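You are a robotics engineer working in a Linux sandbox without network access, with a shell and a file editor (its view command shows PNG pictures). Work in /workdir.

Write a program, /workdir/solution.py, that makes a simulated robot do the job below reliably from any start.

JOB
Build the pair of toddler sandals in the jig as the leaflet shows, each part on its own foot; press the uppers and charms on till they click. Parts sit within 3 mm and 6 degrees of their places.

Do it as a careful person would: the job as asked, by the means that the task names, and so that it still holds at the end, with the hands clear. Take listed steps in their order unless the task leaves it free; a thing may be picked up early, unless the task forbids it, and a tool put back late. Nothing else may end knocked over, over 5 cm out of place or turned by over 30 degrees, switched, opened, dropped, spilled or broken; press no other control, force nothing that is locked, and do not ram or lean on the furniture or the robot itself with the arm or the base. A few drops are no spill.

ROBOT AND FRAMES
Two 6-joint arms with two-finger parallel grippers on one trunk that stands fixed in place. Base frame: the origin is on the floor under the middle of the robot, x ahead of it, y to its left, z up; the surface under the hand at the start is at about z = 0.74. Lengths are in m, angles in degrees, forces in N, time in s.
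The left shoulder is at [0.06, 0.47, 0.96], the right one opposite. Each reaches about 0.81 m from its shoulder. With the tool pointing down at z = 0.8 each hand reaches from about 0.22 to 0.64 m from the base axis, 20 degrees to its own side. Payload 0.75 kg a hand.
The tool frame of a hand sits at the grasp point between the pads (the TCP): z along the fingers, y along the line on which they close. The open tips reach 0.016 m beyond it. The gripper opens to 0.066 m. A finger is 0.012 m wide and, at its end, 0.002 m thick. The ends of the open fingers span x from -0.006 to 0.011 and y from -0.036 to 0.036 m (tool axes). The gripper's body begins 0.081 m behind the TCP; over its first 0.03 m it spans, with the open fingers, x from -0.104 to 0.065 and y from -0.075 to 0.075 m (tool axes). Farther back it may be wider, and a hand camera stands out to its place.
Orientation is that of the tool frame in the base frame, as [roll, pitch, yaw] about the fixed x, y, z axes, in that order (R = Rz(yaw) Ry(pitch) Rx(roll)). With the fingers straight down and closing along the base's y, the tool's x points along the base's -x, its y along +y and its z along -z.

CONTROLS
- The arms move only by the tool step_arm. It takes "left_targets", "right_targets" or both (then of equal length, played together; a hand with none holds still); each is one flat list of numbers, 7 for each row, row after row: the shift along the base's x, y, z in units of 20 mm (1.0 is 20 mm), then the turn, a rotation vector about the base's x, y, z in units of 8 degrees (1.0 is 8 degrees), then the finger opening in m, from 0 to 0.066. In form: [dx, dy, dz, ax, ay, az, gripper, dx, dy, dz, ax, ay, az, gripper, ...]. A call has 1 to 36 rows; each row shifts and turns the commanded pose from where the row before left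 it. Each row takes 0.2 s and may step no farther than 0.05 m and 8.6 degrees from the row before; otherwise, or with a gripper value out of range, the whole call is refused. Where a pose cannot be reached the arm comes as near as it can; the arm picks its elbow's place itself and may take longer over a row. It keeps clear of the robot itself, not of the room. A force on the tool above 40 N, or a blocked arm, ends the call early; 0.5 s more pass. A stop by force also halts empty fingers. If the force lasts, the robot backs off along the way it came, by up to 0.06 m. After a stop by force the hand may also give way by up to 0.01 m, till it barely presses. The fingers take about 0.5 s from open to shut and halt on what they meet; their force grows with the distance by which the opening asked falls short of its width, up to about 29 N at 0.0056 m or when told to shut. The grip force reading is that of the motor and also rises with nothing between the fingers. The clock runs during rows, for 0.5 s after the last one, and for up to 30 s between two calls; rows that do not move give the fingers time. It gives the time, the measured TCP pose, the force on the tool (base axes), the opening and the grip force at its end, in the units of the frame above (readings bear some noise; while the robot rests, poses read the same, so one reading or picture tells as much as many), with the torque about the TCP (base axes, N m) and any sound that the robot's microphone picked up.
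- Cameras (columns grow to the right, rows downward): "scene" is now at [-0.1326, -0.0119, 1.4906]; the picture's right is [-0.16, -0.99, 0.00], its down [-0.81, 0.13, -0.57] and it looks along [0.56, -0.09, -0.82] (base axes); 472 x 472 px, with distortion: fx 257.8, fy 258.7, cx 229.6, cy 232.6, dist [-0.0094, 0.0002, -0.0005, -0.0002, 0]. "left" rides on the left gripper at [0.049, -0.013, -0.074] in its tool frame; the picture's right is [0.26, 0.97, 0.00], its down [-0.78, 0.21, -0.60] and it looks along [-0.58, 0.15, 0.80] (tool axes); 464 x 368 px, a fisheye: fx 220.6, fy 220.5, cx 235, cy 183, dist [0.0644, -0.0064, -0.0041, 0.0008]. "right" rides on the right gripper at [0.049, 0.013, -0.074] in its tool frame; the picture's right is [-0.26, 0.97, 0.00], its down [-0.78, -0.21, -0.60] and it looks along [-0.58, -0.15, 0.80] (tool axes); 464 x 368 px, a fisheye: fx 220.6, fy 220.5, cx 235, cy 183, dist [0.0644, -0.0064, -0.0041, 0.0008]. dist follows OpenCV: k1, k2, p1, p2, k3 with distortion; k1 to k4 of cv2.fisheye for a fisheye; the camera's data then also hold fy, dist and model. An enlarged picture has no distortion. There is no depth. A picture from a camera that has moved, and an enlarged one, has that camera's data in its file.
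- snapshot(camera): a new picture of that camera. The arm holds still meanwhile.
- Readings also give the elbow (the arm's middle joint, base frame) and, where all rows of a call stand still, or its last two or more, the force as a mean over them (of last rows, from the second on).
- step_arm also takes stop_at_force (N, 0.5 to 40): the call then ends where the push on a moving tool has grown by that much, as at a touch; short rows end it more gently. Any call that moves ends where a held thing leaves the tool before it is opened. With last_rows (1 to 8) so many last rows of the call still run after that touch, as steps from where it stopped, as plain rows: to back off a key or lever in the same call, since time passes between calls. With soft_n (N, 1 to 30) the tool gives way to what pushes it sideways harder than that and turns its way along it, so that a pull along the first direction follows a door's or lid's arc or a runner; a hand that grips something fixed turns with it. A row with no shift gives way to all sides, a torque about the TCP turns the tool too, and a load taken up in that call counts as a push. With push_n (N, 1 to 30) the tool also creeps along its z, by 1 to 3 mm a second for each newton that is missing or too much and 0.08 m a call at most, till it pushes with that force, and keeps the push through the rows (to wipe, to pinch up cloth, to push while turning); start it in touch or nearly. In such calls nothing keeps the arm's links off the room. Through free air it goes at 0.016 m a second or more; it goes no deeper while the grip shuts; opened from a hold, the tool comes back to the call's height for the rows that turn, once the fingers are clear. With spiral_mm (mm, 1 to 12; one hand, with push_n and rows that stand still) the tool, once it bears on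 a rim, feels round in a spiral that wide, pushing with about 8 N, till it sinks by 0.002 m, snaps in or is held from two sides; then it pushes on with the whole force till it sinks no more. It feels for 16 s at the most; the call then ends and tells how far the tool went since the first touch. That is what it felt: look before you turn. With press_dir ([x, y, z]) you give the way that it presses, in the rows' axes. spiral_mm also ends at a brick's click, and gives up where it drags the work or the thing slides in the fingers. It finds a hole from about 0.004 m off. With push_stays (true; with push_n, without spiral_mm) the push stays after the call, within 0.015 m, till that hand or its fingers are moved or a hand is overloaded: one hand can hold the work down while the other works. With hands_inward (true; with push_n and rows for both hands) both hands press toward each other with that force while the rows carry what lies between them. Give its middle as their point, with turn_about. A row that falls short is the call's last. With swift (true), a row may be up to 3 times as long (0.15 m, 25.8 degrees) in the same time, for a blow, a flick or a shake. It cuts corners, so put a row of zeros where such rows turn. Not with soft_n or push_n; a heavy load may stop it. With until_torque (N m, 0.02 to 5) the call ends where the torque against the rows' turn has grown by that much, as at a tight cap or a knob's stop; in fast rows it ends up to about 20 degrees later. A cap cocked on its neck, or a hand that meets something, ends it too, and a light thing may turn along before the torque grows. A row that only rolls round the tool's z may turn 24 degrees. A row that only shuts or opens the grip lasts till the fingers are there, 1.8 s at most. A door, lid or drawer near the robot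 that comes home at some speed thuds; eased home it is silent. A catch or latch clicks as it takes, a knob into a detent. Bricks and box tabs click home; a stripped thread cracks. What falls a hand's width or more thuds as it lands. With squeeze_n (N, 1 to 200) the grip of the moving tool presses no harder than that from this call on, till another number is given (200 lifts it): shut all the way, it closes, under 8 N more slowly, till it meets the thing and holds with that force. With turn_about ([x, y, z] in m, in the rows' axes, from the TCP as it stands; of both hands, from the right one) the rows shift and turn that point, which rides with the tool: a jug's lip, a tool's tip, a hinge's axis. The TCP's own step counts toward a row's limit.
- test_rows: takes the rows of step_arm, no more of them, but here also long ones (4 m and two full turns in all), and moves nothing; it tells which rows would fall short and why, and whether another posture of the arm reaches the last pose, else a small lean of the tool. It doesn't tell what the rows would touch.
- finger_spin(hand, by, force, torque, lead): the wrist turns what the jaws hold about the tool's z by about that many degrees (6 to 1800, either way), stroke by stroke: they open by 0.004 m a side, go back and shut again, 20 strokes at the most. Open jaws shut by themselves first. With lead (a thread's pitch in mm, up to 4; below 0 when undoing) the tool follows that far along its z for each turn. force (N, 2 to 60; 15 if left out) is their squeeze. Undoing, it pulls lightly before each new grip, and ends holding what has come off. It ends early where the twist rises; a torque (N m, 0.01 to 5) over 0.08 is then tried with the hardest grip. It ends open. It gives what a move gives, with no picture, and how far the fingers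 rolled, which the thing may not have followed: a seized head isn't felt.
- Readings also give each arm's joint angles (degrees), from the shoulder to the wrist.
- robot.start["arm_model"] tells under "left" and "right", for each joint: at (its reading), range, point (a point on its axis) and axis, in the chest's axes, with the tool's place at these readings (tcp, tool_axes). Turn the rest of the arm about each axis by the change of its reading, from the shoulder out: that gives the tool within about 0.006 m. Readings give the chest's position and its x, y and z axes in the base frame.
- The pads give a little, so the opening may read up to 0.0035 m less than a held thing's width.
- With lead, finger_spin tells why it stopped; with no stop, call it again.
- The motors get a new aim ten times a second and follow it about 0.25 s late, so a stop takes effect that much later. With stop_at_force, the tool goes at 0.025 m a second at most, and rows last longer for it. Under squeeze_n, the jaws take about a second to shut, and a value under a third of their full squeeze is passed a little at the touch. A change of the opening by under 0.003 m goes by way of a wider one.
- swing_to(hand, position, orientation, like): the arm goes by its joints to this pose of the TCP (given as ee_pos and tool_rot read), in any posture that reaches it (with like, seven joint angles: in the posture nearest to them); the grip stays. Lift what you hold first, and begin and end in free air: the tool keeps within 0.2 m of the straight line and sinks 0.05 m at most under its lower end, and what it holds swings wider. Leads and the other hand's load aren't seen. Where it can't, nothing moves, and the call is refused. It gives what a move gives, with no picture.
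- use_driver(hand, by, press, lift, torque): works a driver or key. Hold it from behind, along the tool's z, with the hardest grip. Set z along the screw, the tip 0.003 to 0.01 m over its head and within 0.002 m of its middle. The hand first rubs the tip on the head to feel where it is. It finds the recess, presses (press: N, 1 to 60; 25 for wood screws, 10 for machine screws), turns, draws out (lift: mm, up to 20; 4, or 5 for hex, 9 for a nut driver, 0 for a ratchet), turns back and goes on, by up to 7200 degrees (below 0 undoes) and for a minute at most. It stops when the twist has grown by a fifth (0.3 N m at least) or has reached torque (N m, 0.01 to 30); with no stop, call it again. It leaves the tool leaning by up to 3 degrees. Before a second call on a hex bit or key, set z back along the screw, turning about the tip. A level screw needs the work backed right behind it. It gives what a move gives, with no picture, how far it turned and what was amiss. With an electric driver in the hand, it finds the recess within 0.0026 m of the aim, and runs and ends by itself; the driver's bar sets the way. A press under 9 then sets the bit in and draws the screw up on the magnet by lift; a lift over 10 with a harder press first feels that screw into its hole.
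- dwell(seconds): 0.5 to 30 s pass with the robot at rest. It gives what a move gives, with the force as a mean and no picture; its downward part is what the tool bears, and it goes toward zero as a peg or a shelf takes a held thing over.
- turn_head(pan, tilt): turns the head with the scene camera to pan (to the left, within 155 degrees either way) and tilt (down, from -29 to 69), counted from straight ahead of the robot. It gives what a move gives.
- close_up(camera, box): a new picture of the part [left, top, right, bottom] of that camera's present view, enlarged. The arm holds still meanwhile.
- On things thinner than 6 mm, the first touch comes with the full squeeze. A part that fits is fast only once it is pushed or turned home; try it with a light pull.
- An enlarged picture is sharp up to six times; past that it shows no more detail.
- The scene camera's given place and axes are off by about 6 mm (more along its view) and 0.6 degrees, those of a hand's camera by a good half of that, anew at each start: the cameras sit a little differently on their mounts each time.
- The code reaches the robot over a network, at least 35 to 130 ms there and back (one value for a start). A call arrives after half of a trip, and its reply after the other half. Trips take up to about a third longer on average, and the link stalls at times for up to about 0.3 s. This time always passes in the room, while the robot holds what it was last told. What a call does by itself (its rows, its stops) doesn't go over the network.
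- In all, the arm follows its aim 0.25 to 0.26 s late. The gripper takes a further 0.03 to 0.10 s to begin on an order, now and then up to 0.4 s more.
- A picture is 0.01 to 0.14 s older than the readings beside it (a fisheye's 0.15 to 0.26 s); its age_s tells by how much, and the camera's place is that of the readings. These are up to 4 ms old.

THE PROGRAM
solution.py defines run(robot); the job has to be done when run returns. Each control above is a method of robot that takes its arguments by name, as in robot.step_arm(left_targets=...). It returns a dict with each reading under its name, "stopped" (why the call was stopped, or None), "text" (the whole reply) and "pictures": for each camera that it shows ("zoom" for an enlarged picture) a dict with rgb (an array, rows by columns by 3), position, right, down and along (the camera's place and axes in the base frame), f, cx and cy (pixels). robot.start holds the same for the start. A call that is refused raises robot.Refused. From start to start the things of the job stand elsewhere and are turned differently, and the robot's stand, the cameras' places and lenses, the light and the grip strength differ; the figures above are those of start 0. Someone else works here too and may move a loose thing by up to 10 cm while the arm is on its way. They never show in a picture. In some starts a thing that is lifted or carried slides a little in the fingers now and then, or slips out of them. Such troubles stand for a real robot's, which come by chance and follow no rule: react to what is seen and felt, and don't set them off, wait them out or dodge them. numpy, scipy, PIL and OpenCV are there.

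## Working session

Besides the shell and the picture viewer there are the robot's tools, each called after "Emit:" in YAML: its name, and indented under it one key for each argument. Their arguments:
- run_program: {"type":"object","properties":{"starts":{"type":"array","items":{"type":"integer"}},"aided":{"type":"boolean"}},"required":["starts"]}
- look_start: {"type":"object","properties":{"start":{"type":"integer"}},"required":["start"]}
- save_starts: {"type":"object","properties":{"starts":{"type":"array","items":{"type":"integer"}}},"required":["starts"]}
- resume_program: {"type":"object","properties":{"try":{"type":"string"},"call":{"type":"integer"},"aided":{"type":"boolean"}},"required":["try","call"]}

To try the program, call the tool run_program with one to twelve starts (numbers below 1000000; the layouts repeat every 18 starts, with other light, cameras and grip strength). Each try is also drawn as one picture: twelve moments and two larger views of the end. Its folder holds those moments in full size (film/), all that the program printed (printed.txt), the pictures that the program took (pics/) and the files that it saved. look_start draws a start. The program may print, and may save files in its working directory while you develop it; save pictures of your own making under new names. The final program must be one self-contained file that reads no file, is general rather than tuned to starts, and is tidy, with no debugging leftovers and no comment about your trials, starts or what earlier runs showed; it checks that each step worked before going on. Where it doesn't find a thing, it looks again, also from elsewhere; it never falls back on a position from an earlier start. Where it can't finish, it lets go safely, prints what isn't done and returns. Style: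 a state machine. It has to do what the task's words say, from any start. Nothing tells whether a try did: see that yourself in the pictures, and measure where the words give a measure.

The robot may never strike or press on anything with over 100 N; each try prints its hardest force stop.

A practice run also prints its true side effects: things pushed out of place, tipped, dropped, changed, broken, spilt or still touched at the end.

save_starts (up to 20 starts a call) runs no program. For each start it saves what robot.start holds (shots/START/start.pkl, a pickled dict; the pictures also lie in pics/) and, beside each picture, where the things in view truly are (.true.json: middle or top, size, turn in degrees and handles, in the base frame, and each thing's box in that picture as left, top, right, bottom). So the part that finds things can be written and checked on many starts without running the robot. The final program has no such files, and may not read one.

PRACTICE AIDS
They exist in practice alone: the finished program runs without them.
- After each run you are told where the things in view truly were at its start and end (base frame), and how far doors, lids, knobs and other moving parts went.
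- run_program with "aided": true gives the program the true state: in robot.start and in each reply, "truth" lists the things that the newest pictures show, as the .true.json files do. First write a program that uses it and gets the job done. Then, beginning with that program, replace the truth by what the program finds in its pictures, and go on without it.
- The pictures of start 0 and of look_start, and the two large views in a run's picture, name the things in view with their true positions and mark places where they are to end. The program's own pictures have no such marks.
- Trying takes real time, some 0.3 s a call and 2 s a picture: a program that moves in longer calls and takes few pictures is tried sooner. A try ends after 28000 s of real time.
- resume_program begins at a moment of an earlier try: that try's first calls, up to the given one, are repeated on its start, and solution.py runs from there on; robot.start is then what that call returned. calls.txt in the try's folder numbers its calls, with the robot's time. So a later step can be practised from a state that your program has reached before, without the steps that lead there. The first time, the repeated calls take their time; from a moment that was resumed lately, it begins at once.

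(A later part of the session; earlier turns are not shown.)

View /workdir/runs/026_start1/film.png

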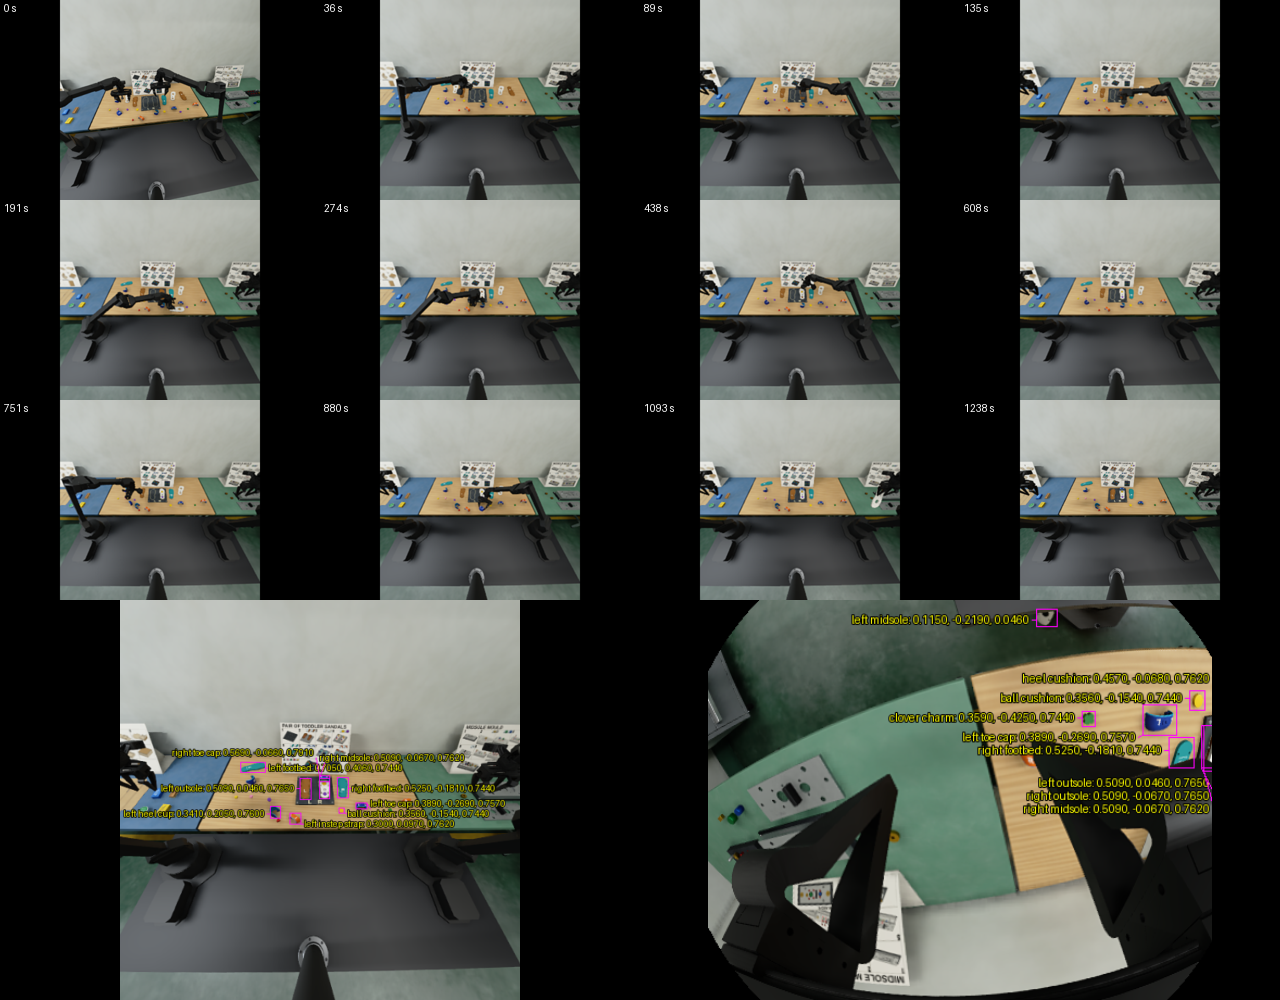

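```bash
cd /workdir && wc -l src/* && cat src/90_job.py
```

```text
   101 src/10_geometry.py
   109 src/20_mesh.py
   179 src/30_shapes.py
   316 src/40_vision.py
   250 src/45_find.py
    56 src/50_kinematics.py
   226 src/60_bench.py
   260 src/70_arm.py
   372 src/80_plan.py
   632 src/90_job.py
     0 src/params.json
  2501 total


# ---------------------------------------------------------------- the job

# how far above the pose at which it is let go a part meets the pins, pegs, stud or rim that it has to pass
MOUTH = {'outsole': 0.009, 'midsole': 0.0228, 'footbed': 0.0148, **dict.fromkeys(UPPERS, 0.0068),
         **dict.fromkeys(CHARMS, 0.005), **dict.fromkeys(CUSHIONS, 0.0026)}
MOST_TRIES, MOST_MISHAPS = 24, 20


def hold_doubt(part, hold):
    """How far a picture may correct the pose of a part between the fingers. A small one hardly shows its depth and tilt."""
    if part.small:
        return np.diag(spread(2, 0.1, 0.1, 3 if part.kind in CUSHIONS else 15) ** 2)
    axes = block_diag(hold[:3, :3].T, hold[:3, :3].T)
    return axes @ np.diag(np.r_[3 * MM, 0.7 * MM, 2 * MM, np.radians([1.5, 3, 2 if part.kind in SOLES else 6])] ** 2) @ axes.T


def parking(arm):
    return pose((0.26, 0.62 * arm.side, 1.05), turn('y', 180))


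class Job:
    """The state machine. Each state is a method that returns the next one, or None at the end."""

    def __init__(self, robot):
        self.robot, self.bench, self.ear = robot, Bench(robot), Ear()
        self.arms = [Arm(robot, hand, self.ear) for hand in SIDES]
        self.part = self.leg = self.arm = None
        self.spots = []  # where a lost part is still to be looked for
        self.nudge = None  # the move that a cushion still has to make
        self.pressed_again = []
        self.mishaps, self.unsure = 0, False

    def run(self):
        state = self.prepare
        while state:
            try:
                state = state()
            except (Mishap, self.robot.Refused, ValueError) as mishap:
                print('stopped:', mishap)
                isinstance(mishap, ValueError) and traceback.print_exc(file=sys.stdout)  #LOG
                if isinstance(mishap, OutOfReach) and self.leg:
                    self.part.shunned.append((self.leg.arm, self.leg.grasp))
                self.mishaps += 1
                state = self.recover if self.mishaps < MOST_MISHAPS else self.give_up if self.mishaps < MOST_MISHAPS + 3 else None
        undone = [p.name for p in self.bench.parts if p.state != 'placed']
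        if self.unsure:
            undone.append('a part that popped may not have clicked again')
        print('not done: ' + ', '.join(undone) if undone else 'both sandals are built')

    # -- seeing

    def look(self, arm, focus=None, close=False):
        """Places the hand among the things round it by a picture, and finds how it holds its load.

        Gives the closest picture that it took, and the hand's pose."""
        view = arm.snapshot()
        expected = eye, _, doubt = arm.expect()
        parts = [p for p in self.bench.known() if p is self.bench.jig or np.linalg.norm(p.middle() - eye[:3, 3]) < 0.2 + p.mesh.radius]
        bodies = {p: Body(p.mesh, p.T, p.doubt(p is focus)) for p in parts}
        if arm.held:
            bodies[arm.held] = Body(arm.held.mesh, arm.hold, arm.hold_doubt, carried=True)
        subject = arm.held or focus
        scene = [*bodies.values(), arm.fingers()]
        sigma = np.sqrt(np.diag(doubt))
        blur = 220 * (sigma[:3].max() / 0.15 + sigma[3:].max())
        if blur > 3.5:
            eye = aim(view, eye, [Body(b.mesh, b.T, carried=b.carried, mute=b.carried) for b in scene], int(min(3 * blur, 70)))
        eye, covariance = fit([view], eye, doubt, scene, (14, 9, 6, 4, 2.5) if blur > 3.5 else (7, 4, 2.5))
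        pictures = [view]
        if subject in bodies:
            body = bodies[subject]
            if close or subject.small:
                middle = apply(eye, body.middle()) if body.carried else body.middle()
                pictures.append(arm.zoom(view, eye, middle, min(subject.mesh.radius + 0.016, 0.07)))
            others = [Body(b.mesh, b.T, carried=b.carried, mute=True) for b in scene if b is not body]
            searched = True
            if body.carried and body.support < 0.55:
                refind_held(pictures, eye, body, others)
            elif subject.state == 'loose' and subject.kind not in SOLES and (not subject.examined or body.support < 0.55):
                subject = self.examine(pictures[-1], eye, subject, bodies, others)
            else:
                searched = False
            if searched or len(pictures) > 1:
                eye, covariance = fit(pictures, eye, doubt, scene, (10, 7, 4, 2.5))
            carrier = eye if body.carried else np.eye(4)
            if subject.kind in CUSHIONS and subject.state != 'placed' and tilt_of(carrier @ body.T) < 8:
                traced, share = trace_cushion(pictures[-1], eye, subject.kind, carrier @ body.T, arm.fingers())
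                if share > 0.35:
                    body.T = inverse(carrier) @ traced
        self.log_look(arm, pictures, expected, eye, bodies, subject, blur)  #LOG
        if subject not in bodies or bodies[subject].carried or bodies[subject].support > 0.4:
            arm.learn(expected, eye, covariance)
        for part, body in bodies.items():
            part.support = body.support
            if body.support > 0.4 and body.carried:
                arm.hold = body.T
            elif body.support > 0.4:
                part.T = body.T
        return pictures[-1], eye

    def examine(self, picture, eye, part, bodies, others):
        """Tells afresh from close by how a part lies and which foot it is for; gives the part that it turns out to be."""
        body = bodies[part]
        twins = [part] + [p for p in self.bench.known() if p.kind == part.kind and p.shape != part.shape and not (p.examined or part.fallen)]
        terrain = Terrain(self.bench, without=part) if part.fallen else None
        found = {p: identify(picture, eye, *p.shape, body.middle(), 0.012, others, terrain) for p in twins}
        best = max(twins, key=lambda p: found[p].score + 0.03 * (p is part) if found[p] else 0)
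        self.log('examine', part.name, {p.name: b and (round(b.score, 2), b.askew, round(tilt_of(b.T))) for p, b in found.items()}, found[best] and self.off(inverse(part.T) @ found[best].T))  #LOG
        if found[best] is None or found[best].support < 0.4:
            return part
        if best is not part:
            part.T = best.T
            bodies.pop(best, None)
            bodies[best] = bodies.pop(part)
        best.T, best.askew, best.examined = found[best].T, found[best].askew, True
        if best.fallen and best.kind in CHARMS and tilt_of(best.T) < 45 and face_down(picture, eye, best.T):
            best.T = best.T @ pose(UP * THICK * MM, turn('y', 180))
        body.__init__(best.mesh, best.T, best.doubt(True))
        return best

    # -- moving

    def travel(self, arm, T):
        """Takes a hand through free air, in an arc that clears what stands on the table; gently where it carries a part."""
        terrain = Terrain(self.bench)
        hand = np.r_[HAND_BODY, fingers_at(arm.opening)[::5]]
        if arm.held:
            hand = np.r_[hand, apply(arm.hold, arm.held.mesh.cloud(4 * MM)[0])]
        start, end = arm.q, arm.joints_for(T)
        if not leeway(end) > 0.7:
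            raise OutOfReach('a pose is out of reach')
        n = int(max(np.abs(end - start) / ((5, 5, 5, 10, 10, 12) if arm.held else (9, 9, 9, 16, 16, 18)))) + 3
        shares = np.linspace(0, 1, n + 1)
        shares = (shares + (1 - np.cos(np.pi * shares)) / 2) / 2
        direct = start + shares[:, None] * (end - start)
        tools = np.array([tool_at(arm.side, q) for q in direct])
        offset = (1 - shares)[:, None] * (arm.tool() - tools[0])[:3, 3] + shares[:, None] * (T - tools[-1])[:3, 3]
        best, room = direct, -np.inf
        for back, rise in [(0, 0), (0, 0.02), (0, 0.05), (0.04, 0.02), (0.04, 0.06), (0, 0.1), (0.09, 0.04), (0.09, 0.1), (0.15, 0.1)]:
            arc = tools.copy()
            arc[:, :3, 3] += np.sqrt(np.abs(np.sin(np.pi * shares)))[:, None] * (-back, 0, rise)
            path = joints_at(arm.side, arc)
            if ((path > LOWEST - 4) & (path < HIGHEST + 2.5)).all():
                clear = terrain.headroom(hand @ arc[:, :3, :3].transpose(0, 2, 1) + (arc[:, :3, 3] + offset)[:, None], 12)
                if clear[1:-1].min() > room:
                    best, room = path, clear[1:-1].min()
                if room > min(clear[0], clear[-1], 0.03) - 0.002:
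                    break
        if room < 0.02:  #LOG
            self.log('travel', arm.hand, n, 'room', round(room, 3), back, rise)  #LOG
        arm.lag = np.zeros(6)
        arm.follow([*best[1:], end], swift=True)
        distance, angle = gap(arm.tool(), T)
        if distance > 0.025 or angle > 3:
            raise Mishap('the hand has not got where it was sent')

    def park(self, arm):
        if not arm.parked:
            self.arm = arm
            if not arm.held:
                arm.opening = WIDEST
            self.travel(arm, parking(arm))
            arm.parked = True

    def use(self, arm):
        for other in self.arms:
            if other is not arm:
                self.park(other)
        self.arm, arm.parked = arm, False

    def reach(self, plan, opening):
        """Brings a hand over a planned touch; tells whether there is one."""
        if plan:
            arm, tool, _ = plan
            self.use(arm)
            arm.opening = opening
            self.travel(arm, above(tool, HOVER))
        return bool(plan)

    def peek(self, point):
        """Brings a hand's camera over a point; tells whether one can get there."""
        spots = [(np.r_[point[:2], TABLE + 0.055] - (back, 0, 0), 40 * back) for back in (0, 0.04, 0.08)]
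        return self.reach(plan_touch(self.bench, self.arms, spots), WIDEST)

    # -- keeping track

    def target(self):
        """The tool's pose at which the part in the hand is where this leg ends."""
        goal = self.leg.goal
        if self.leg.final:
            goal = min(self.bench.seats(self.part), key=lambda T: gap(T, self.leg.goal)[1])
        return goal @ inverse(self.arm.hold)

    def height(self):
        """How far the hand is above the end of this leg."""
        return self.arm.over(self.target())

    def held_as_planned(self):
        if self.arm.width < 0.5 * self.leg.grasp.width:
            raise Mishap('the hand is empty')
        distance, angle = gap(self.leg.grasp.T, inverse(self.arm.hold))
        return distance < 0.004 and angle < 7 and self.arm.reaches(self.target())

    def gone_in(self):
        mouth = MOUTH[self.part.kind]
        return self.ear.clicked or self.height() < mouth - min(0.003, 0.6 * mouth)

    def all_fast(self):
        """Tells whether the part in the hand has clicked, and nothing has come undone."""
        return self.ear.clicked and self.ear.holding > len(self.bench.fastened())

    def come_undone(self):
        """After a pop that no snap has made good: the next fastened part to press again, the nearest first."""
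        fastened = self.bench.fastened()
        if self.ear.holding < len(fastened):
            suspects = [p for p in fastened if p not in self.pressed_again]
            if suspects:
                near = (self.pressed_again or [self.part])[0].last_seen
                self.pressed_again.append(min(suspects, key=lambda p: np.linalg.norm((p.T[:3, 3] - near)[:2]) + 0.01 * p.small))
                return self.pressed_again[-1]
            self.unsure = True
        self.ear.holding, self.pressed_again = len(fastened), []
        return None

    def unhand(self):
        """Notes that the part has left the hand where this leg ends."""
        part, arm = self.part, self.arm
        T = self.target() @ arm.hold
        part.T, part.state = (self.bench.seat_near(part, T), 'placed') if self.leg.final else (T, 'loose')
        part.fallen = part.askew = not self.leg.final and (part.askew or not self.leg.upright())
        part.examined, part.last_seen, arm.held = not part.fallen, part.T[:3, 3], None

    # -- states: getting ready

    def prepare(self):
        for arm in self.arms:
            self.arm = arm
            arm.swing(pose((0.33, 0.40 * arm.side, 0.93), turn('y', 180)))
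            arm.calibrate()
            arm.opening = WIDEST
            arm.swing(parking(arm))
            arm.parked = True
        return self.survey

    def survey(self):
        views = (0, 52), (0, 42), (15, 58), (-15, 58)
        return self.orient if any(self.bench.survey(pan, tilt) for pan, tilt in views) else None

    def orient(self):
        """Each hand looks at the jig, to learn how far its readings are off."""
        for arm in self.arms:
            self.use(arm)
            x, y = self.bench.jig.T[:2, 3]
            for height, heading in ((0.16, -25), (0.11, -60)):
                R = turn('z', 180 + heading * arm.side) @ turn('y', 200)
                self.travel(arm, pose((x - 0.05, y * 0.5 + 0.1 * arm.side, TABLE + height), R))
                self.look(arm)
        return self.choose

    def choose(self):
        """Takes up the leaflet's next step and plans the first leg of its part's way."""
        self.part = part = self.come_undone() or next((p for p in self.bench.parts if p.state != 'placed'), None)
        if part is None or part.state == 'loose' and part.tries >= MOST_TRIES:
            return self.finish
        part.tries += 1
        if part.T is None:
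            return self.search
        part.last_seen = part.middle()
        if tilt_of(part.T) > (8 if part.small else 30):
            self.leg = plan_righting(self.bench, self.arms, part)
        else:
            self.leg = Route(self.bench, self.arms, part).first_leg()
        self.log('CHOOSE', part.name, self.leg and self.leg.route)  #LOG
        if self.leg is None:
            return self.drag if part.state == 'loose' and part.kind not in UPPERS else self.lose
        return self.approach

    # -- states: finding a part again

    def lose(self):
        """The part isn't where or as it was thought to be. When that happens again, it may have fallen."""
        part = self.part
        if part.state == 'placed':
            return self.choose
        part.misses += 1
        part.T, part.fallen = None, part.fallen or part.misses > 1
        return self.search

    def search(self):
        bench, part = self.bench, self.part
        for arm in self.arms:
            self.park(arm)
        tiles = bench.tiles()
        bench.refresh(tiles)
        self.log('SEARCH missing', [p.name for p in self.bench.parts if p.T is None])  #LOG
        if part is None or part.T is not None:
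            return self.choose
        self.spots = [point for tile, _ in tiles for point in bench.traces(tile, bench.eye, part)]
        self.spots += [part.last_seen] * (part.last_seen is not None)
        if part.misses > 2 or not self.spots:
< truncated lines 316-330 >
...for point in bench.traces(view, eye, part):
            picture = view if part.kind in SOLES else arm.zoom(view, eye, point, 1.7 * radius + 0.015)
            if part.kind in CUSHIONS and part.faults < 12 and self.found_in_hole(picture, eye, point):
                return self.inspect if self.peek(self.part.middle()) else self.choose
            others = bench.screens(point, 2 * radius + 0.04) + [arm.fingers()]
            body = identify(picture, eye, *part.shape, point, 0.01 + 0.7 * radius, others, Terrain(bench))
            self.log_scout(picture, eye, point, body)  #LOG
            if body and body.score > 0.7:
                part.T, part.askew, part.fallen, part.examined = body.T, body.askew, True, False
                return self.choose
        return self.scout

    def found_in_hole(self, picture, eye, point):
        """Tells whether the lost cushion has fallen into its own hole, or into that of its twin, whose place it then takes."""
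        part = self.part
        for twin in self.bench.parts:
            seat = self.bench.seat(twin) if twin.kind == part.kind and twin.state == 'loose' else None
            if seat is not None and np.linalg.norm((point - seat[:3, 3])[:2]) < 0.04 and overlap(picture, eye, part.kind, seat)[0] > 0.6:
                part.T, part.fallen = twin.T, twin.fallen
                twin.T, twin.state, twin.last_seen, self.part = seat, 'placed', seat[:3, 3], twin
                return True
        return False

    def drag(self):
        """Draws a flat part that no grasp reaches nearer, under the fingertips."""
        part, plan = self.part, plan_drag(self.bench, self.arms, self.part)
        planned = part.T
        if self.reach(plan, TOUCHING):
            arm, tool, pull = plan
            self.look(arm, part)
            if part.support > 0.4 and gap(planned, part.T)[0] < 0.008:
                self.stroke(part.T @ inverse(planned) @ tool, pull, 5)
                arm.rise(HOVER)
        part.T = None
        return self.search

    def stroke(self, tool, move, force):
        """Sets the fingertips on something at a pose, and makes a move (in the room's axes) while they bear on it."""
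        arm = self.arm
        arm.line(above(tool, 0.01))
        arm.lower(tool, 0.005)
        arm.press(force)
        self.log('stroke', arm.force, (arm.tool() - tool)[:3, 3] / MM)  #LOG
        start = arm.tool()
        arm.rub([blend(start, move @ start, min(share, 1)) for share in np.linspace(0, 1.2, 19)[1:]], force)
        self.log('stroked', arm.force, (arm.tool() - tool)[:3, 3] / MM, yaw_of(arm.tool() @ inverse(start)), yaw_of(move))  #LOG

    # -- states: picking up

    def approach(self):
        part, leg = self.part, self.leg
        self.use(leg.arm)
        arm, planned = self.arm, part.T
        arm.opening = leg.wide
        self.travel(arm, above(part.T @ leg.grasp.T, HOVER))
        self.look(arm, part)
        distance, angle = gap(planned, part.T)
        if distance > 0.008 or angle > 8:
            return self.choose
        return self.grasp if part.support > 0.4 else self.lose

    def grasp(self):
        part, leg, arm = self.part, self.leg, self.arm
        height, planned = 0.022 if part.kind in UPPERS else 0.012, part.T
        arm.line(above(part.T @ leg.grasp.T, height))
        self.look(arm, part)
        distance, angle = gap(planned, part.T)
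        if part.support < 0.4 or distance > 0.008 or angle > 20:
            arm.rise(HOVER - height)
            return self.lose if part.support < 0.4 else self.choose
        tool = part.T @ leg.grasp.T
        if arm.miss(above(tool, height)) > 1.2 * MM:
            arm.settle(above(tool, height), 1.2 * MM)
        arm.settle(tool, 1.2 * MM, height_counts=1.4 if part.kind in CUSHIONS else 0.5)
        self.log('at grasp', self.off(inverse(tool) @ arm.tool()), arm.force)  #LOG
        arm.hold = inverse(arm.tool()) @ part.T
        arm.grip(0)
        self.log('gripped', arm.width, round(leg.grasp.width, 4), arm.reply[arm.hand + '_grasp_force'])  #LOG
        if abs(arm.width - leg.grasp.width) > min(0.004, 0.75 * leg.grasp.width):
            arm.grip(leg.wide)
            arm.rise(HOVER)
            return self.lose
        self.ear.clicked = part.state == 'placed'
        arm.held, part.state, arm.hold_doubt = part, 'held', hold_doubt(part, arm.hold)
        if self.ear.clicked:
            return self.press
        arm.rise(HOVER)
        return self.carry

    # -- states: putting down

    def carry(self):
        arm = self.arm
        self.travel(arm, above(self.target(), HOVER))
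        self.look(arm)
        if not self.held_as_planned():
            return self.replan
        return self.align if self.leg.final else self.set_down

    def replan(self):
        """The part has shifted in the fingers or doesn't go home: plans its way anew, or puts it back."""
        part, arm = self.part, self.arm
        part.tries += 1
        if self.leg.failures > 1 or part.tries > 7:
            part.shunned.append((arm, self.leg.grasp))
        grasp = Grasp(inverse(arm.hold), arm.width)
        leg = Route(self.bench, self.arms, part, (arm, grasp)).first_leg() if part.tries < MOST_TRIES and self.leg.upright() else None
        self.leg = leg or Leg(arm, grasp, WIDEST, arm.width + 0.008, part.T if self.leg.final else self.leg.goal, False)
        self.log('REPLAN', leg and leg.route)  #LOG
        return self.carry if part.tries < MOST_TRIES + 4 else self.give_up

    def set_down(self):
        arm, target = self.arm, self.target()
        arm.line(above(target, 0.008))
        if self.height() < 0.012:
            arm.line(target, step=0.004)
        self.log('set down', (arm.tool() - target)[:3, 3] / MM, arm.force)  #LOG
        if self.height() < 0.006 or not self.leg.upright():
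            return self.release
        arm.rise(HOVER)
        self.park(arm)
        self.bench.refresh(self.bench.tiles())
        self.use(arm)
        return self.replan

    def align(self):
        arm, mouth = self.arm, MOUTH[self.part.kind]
        arm.line(above(self.target(), mouth + 0.004))
        self.look(arm, close=True)
        if not self.held_as_planned():
            arm.rise(HOVER)
            return self.replan
        arm.settle(above(self.target(), mouth + 0.002), 0.7 * MM)
        return self.insert

    def insert(self):
        """Lowers the part past what it has to pass, and feels for the way where it doesn't go in."""
        arm, kind = self.arm, self.part.kind
        mouth = MOUTH[kind]
        for radius in (0, 2 * MM, 3.2 * MM):
            target = self.target()
            if kind in CUSHIONS and not radius:  # its hole is too shallow to tell by feel that it missed
                arm.line(above(target, mouth - MM), step=0.003)
                continue
            if radius:
                arm.wiggle(target, radius, 3.5, until=None if kind in CUSHIONS else self.gone_in)
                self.log('wiggled', (arm.tool() - above(target, mouth))[:3, 3] / MM, arm.force, self.ear.clicked)  #LOG
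                if self.gone_in() and kind not in CUSHIONS:
                    found = shifted(target, 0.6 * (arm.tool() - target)[:3, 3] * (1, 1, 0))
                    arm.hold = inverse(found) @ target @ arm.hold
            if not self.ear.clicked:
                arm.line(above(self.target(), max(mouth - 0.006, -0.002)), step=0.003)
                self.log('probed', (arm.tool() - above(target, mouth))[:3, 3] / MM, arm.force, self.ear.clicked)  #LOG
            if self.gone_in():
                return self.press if kind in CLICKING else self.lay
        return self.back_off

    def lay(self):
        """Takes a sole or a cushion the rest of the way down."""
        arm, target = self.arm, self.target()
        arm.lower(target, 0.009)
        self.log('lowered', (arm.tool() - target)[:3, 3] / MM, arm.force)  #LOG
        if self.part.kind in CUSHIONS:
            return self.square
        arm.press(6)
        if self.height() > 0.002:
            arm.wiggle(target, 1.5 * MM, 6, until=lambda: self.height() < 0.0015)
        self.log('press 6', (arm.tool() - target)[:3, 3] / MM, arm.force)  #LOG
        if self.height() > 0.007:
            return self.back_off
        arm.press(2)
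        return self.release

    def square(self):
        """Turns back a cushion that the hole's wall has turned between the fingers."""
        arm = self.arm
        self.look(arm)
        self.log('SQUARE', yaw_of(self.target() @ inverse(arm.tool())), (arm.tool() - self.target())[:3, 3] / MM)  #LOG
        if abs(yaw_of(self.target() @ inverse(arm.tool()))) > 2:
            arm.line(self.target(), step=0.004)
            self.log('squared', yaw_of(self.target() @ inverse(arm.tool())), (arm.tool() - self.target())[:3, 3] / MM, arm.force)  #LOG
        return self.release

    def press(self):
        """Presses an upper or a charm on, harder and harder, till it clicks."""
        arm, target = self.arm, self.target()
        for force in (5, 10, 16, 22):
            if force == 16 and not self.ear.clicked:
                arm.wiggle(target, 1.5 * MM, 7, until=lambda: self.ear.clicked)
            if not self.all_fast():
                arm.press(force)
                self.log('press', force, (arm.tool() - target)[:3, 3] / MM, arm.force, arm.width, self.ear.clicked, self.ear.holding)  #LOG
        if not self.ear.clicked:
            return self.back_off
        # an upper that has popped under its charm clicks again when the opening fingers come down on it
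        arm.press(12 if self.part.kind in CHARMS and not self.all_fast() else 4)
        return self.release

    def back_off(self):
        """The part doesn't go home: lifts it off for a new look, and the second time for another hold."""
        arm, leg = self.arm, self.leg
        self.part.tries += 1
        leg.failures += 1
        self.log('BACK OFF', leg.failures)  #LOG
        arm.line(above(self.target(), HOVER), step=0.008)
        return self.carry if leg.failures < 2 else self.replan

    def release(self):
        self.unhand()
        self.arm.grip(self.leg.ajar)
        self.arm.rise(HOVER)
        return self.inspect

    # -- states: checking

    def inspect(self):
        """Looks at the part that was let go. One that isn't home counts as loose again."""
        part = self.part
        if self.arm.parked and not self.peek(part.middle()):
            part.state = 'loose'
            return self.lose
        seat = part.T
        picture, eye = self.look(self.arm, part, close=True)
        off = inverse(seat) @ part.T
        self.log('INSPECT', part.name, part.state, self.off(off), round(part.support, 2), self.ear.clicked, self.ear.holding)  #LOG
        if part.state == 'loose':
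            return self.choose if part.support > 0.4 else self.lose
        if part.kind in CUSHIONS:
            seat = self.bench.seat_near(part, seat)
            hole, rim, side = overlap(picture, eye, part.kind, seat)
            traced, share = trace_sunk(picture, eye, part.kind, seat, self.arm.fingers())
            yaw = wrap(yaw_of(inverse(seat) @ traced), 180)
            caught = rim > 0.05 or share < 0.3 or gap(seat, traced)[0] > 1.8 * MM
            self.log('overlap', round(hole, 2), round(rim, 2), side, 'yaw', round(yaw, 1), round(share, 2), gap(seat, traced)[0] / MM, self.vs_truth(part, seat))  #LOG
            home, off = hole > 0.3, np.eye(4)
            if home and (caught or abs(yaw) > 4.5) and part.faults < 12:
                twist_back = seat @ flat(0, 0, 0, np.clip(-yaw, -35, 35)) @ inverse(seat)
                twisting = abs(yaw) > 4.5 and (not caught or part.faults % 2)  # one that is wedged askew looks much like one that has caught
                part.T, self.nudge = seat, twist_back if twisting else pose(-0.003 * side)
                return self.tamp
        elif part.kind in SOLES:
            shift = apply(off, part.mesh.vertices) - part.mesh.vertices
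            home = part.support > 0.5 and max(shift[:, 2].max(), np.linalg.norm(shift[:, :2].mean(0))) < (3.5 + 0.5 * part.faults) * MM
        else:
            home = self.ear.clicked
        if home:
            part.T, part.fallen, part.askew = seat @ flat(*off[:2, 3], 0, yaw_of(off)), False, False
            return self.choose
        part.faults += 1
        part.state, part.fallen, part.T, self.spots = 'loose', True, None, [part.last_seen]
        return self.scout

    def tamp(self):
        """Rubs a cushion that has caught on the rim into its hole, or turns one that lies askew in it."""
        part = self.part
        part.faults += 1
        twisting = bool(yaw_of(self.nudge))
        opening = TWISTING[part.kind] if twisting else TOUCHING
        top = apply(inverse(self.nudge) @ part.T, UP * THICK * MM)
        plan = plan_touch(self.bench, self.arms, [(top, 0)], lambda arm: [self.nudge], 0, opening)
        if self.reach(plan, opening):
            arm, tool, _ = plan
            self.look(arm)
            self.stroke(tool, self.nudge, TWIST_FORCE if twisting else 5)
            if not twisting:
                arm.wiggle(self.nudge @ tool, 2.5 * MM, 5)
            arm.rise(HOVER)
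            self.peek(part.middle())
        return self.inspect

    # -- states: endings

    def recover(self):
        """After a stop: rises, parks and finds out what became of the part."""
        arm, part = self.arm, self.part
        if self.bench.jig.T is None:
            return self.prepare
        stop, placed = arm.tool(), bool(arm.held) and self.ear.clicked
        if placed:  # lifting it would pull the sandal out of the jig
            self.unhand()
            arm.grip(self.leg.ajar)
        with suppress(OutOfReach):
            arm.send([above(arm.command, height) for height in np.linspace(0.01, HOVER, 6)])
        if arm.held and arm.width < 0.5 * self.leg.grasp.width:
            placed = self.leg.final and np.linalg.norm((stop - self.target())[:2, 3]) < 0.015
            self.unhand()
            if not placed:
                part.state, part.fallen, part.T, part.last_seen = 'loose', True, None, stop[:3, 3]
        arm.parked = False
        self.park(arm)
        arm.swing(parking(arm))
        if not arm.held:
            return self.inspect if placed else self.search
        self.bench.refresh(self.bench.tiles())
        self.use(arm)
        return self.replan

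    def give_up(self):
        """Lowers what the hand still holds onto whatever is under it, and lets go."""
        arm = self.arm
        if arm.held:
            room = Terrain(self.bench).headroom(apply(arm.tool() @ arm.hold, arm.held.mesh.vertices), 1)
            arm.lower(above(arm.tool(), -room), 0.01)
            arm.grip(arm.width + 0.01)
            arm.held = None
            arm.rise(HOVER)
        return self.finish

    def finish(self):
        for arm in self.arms:
            self.park(arm)
        return None


def run(robot):
    Job(robot).run()
```

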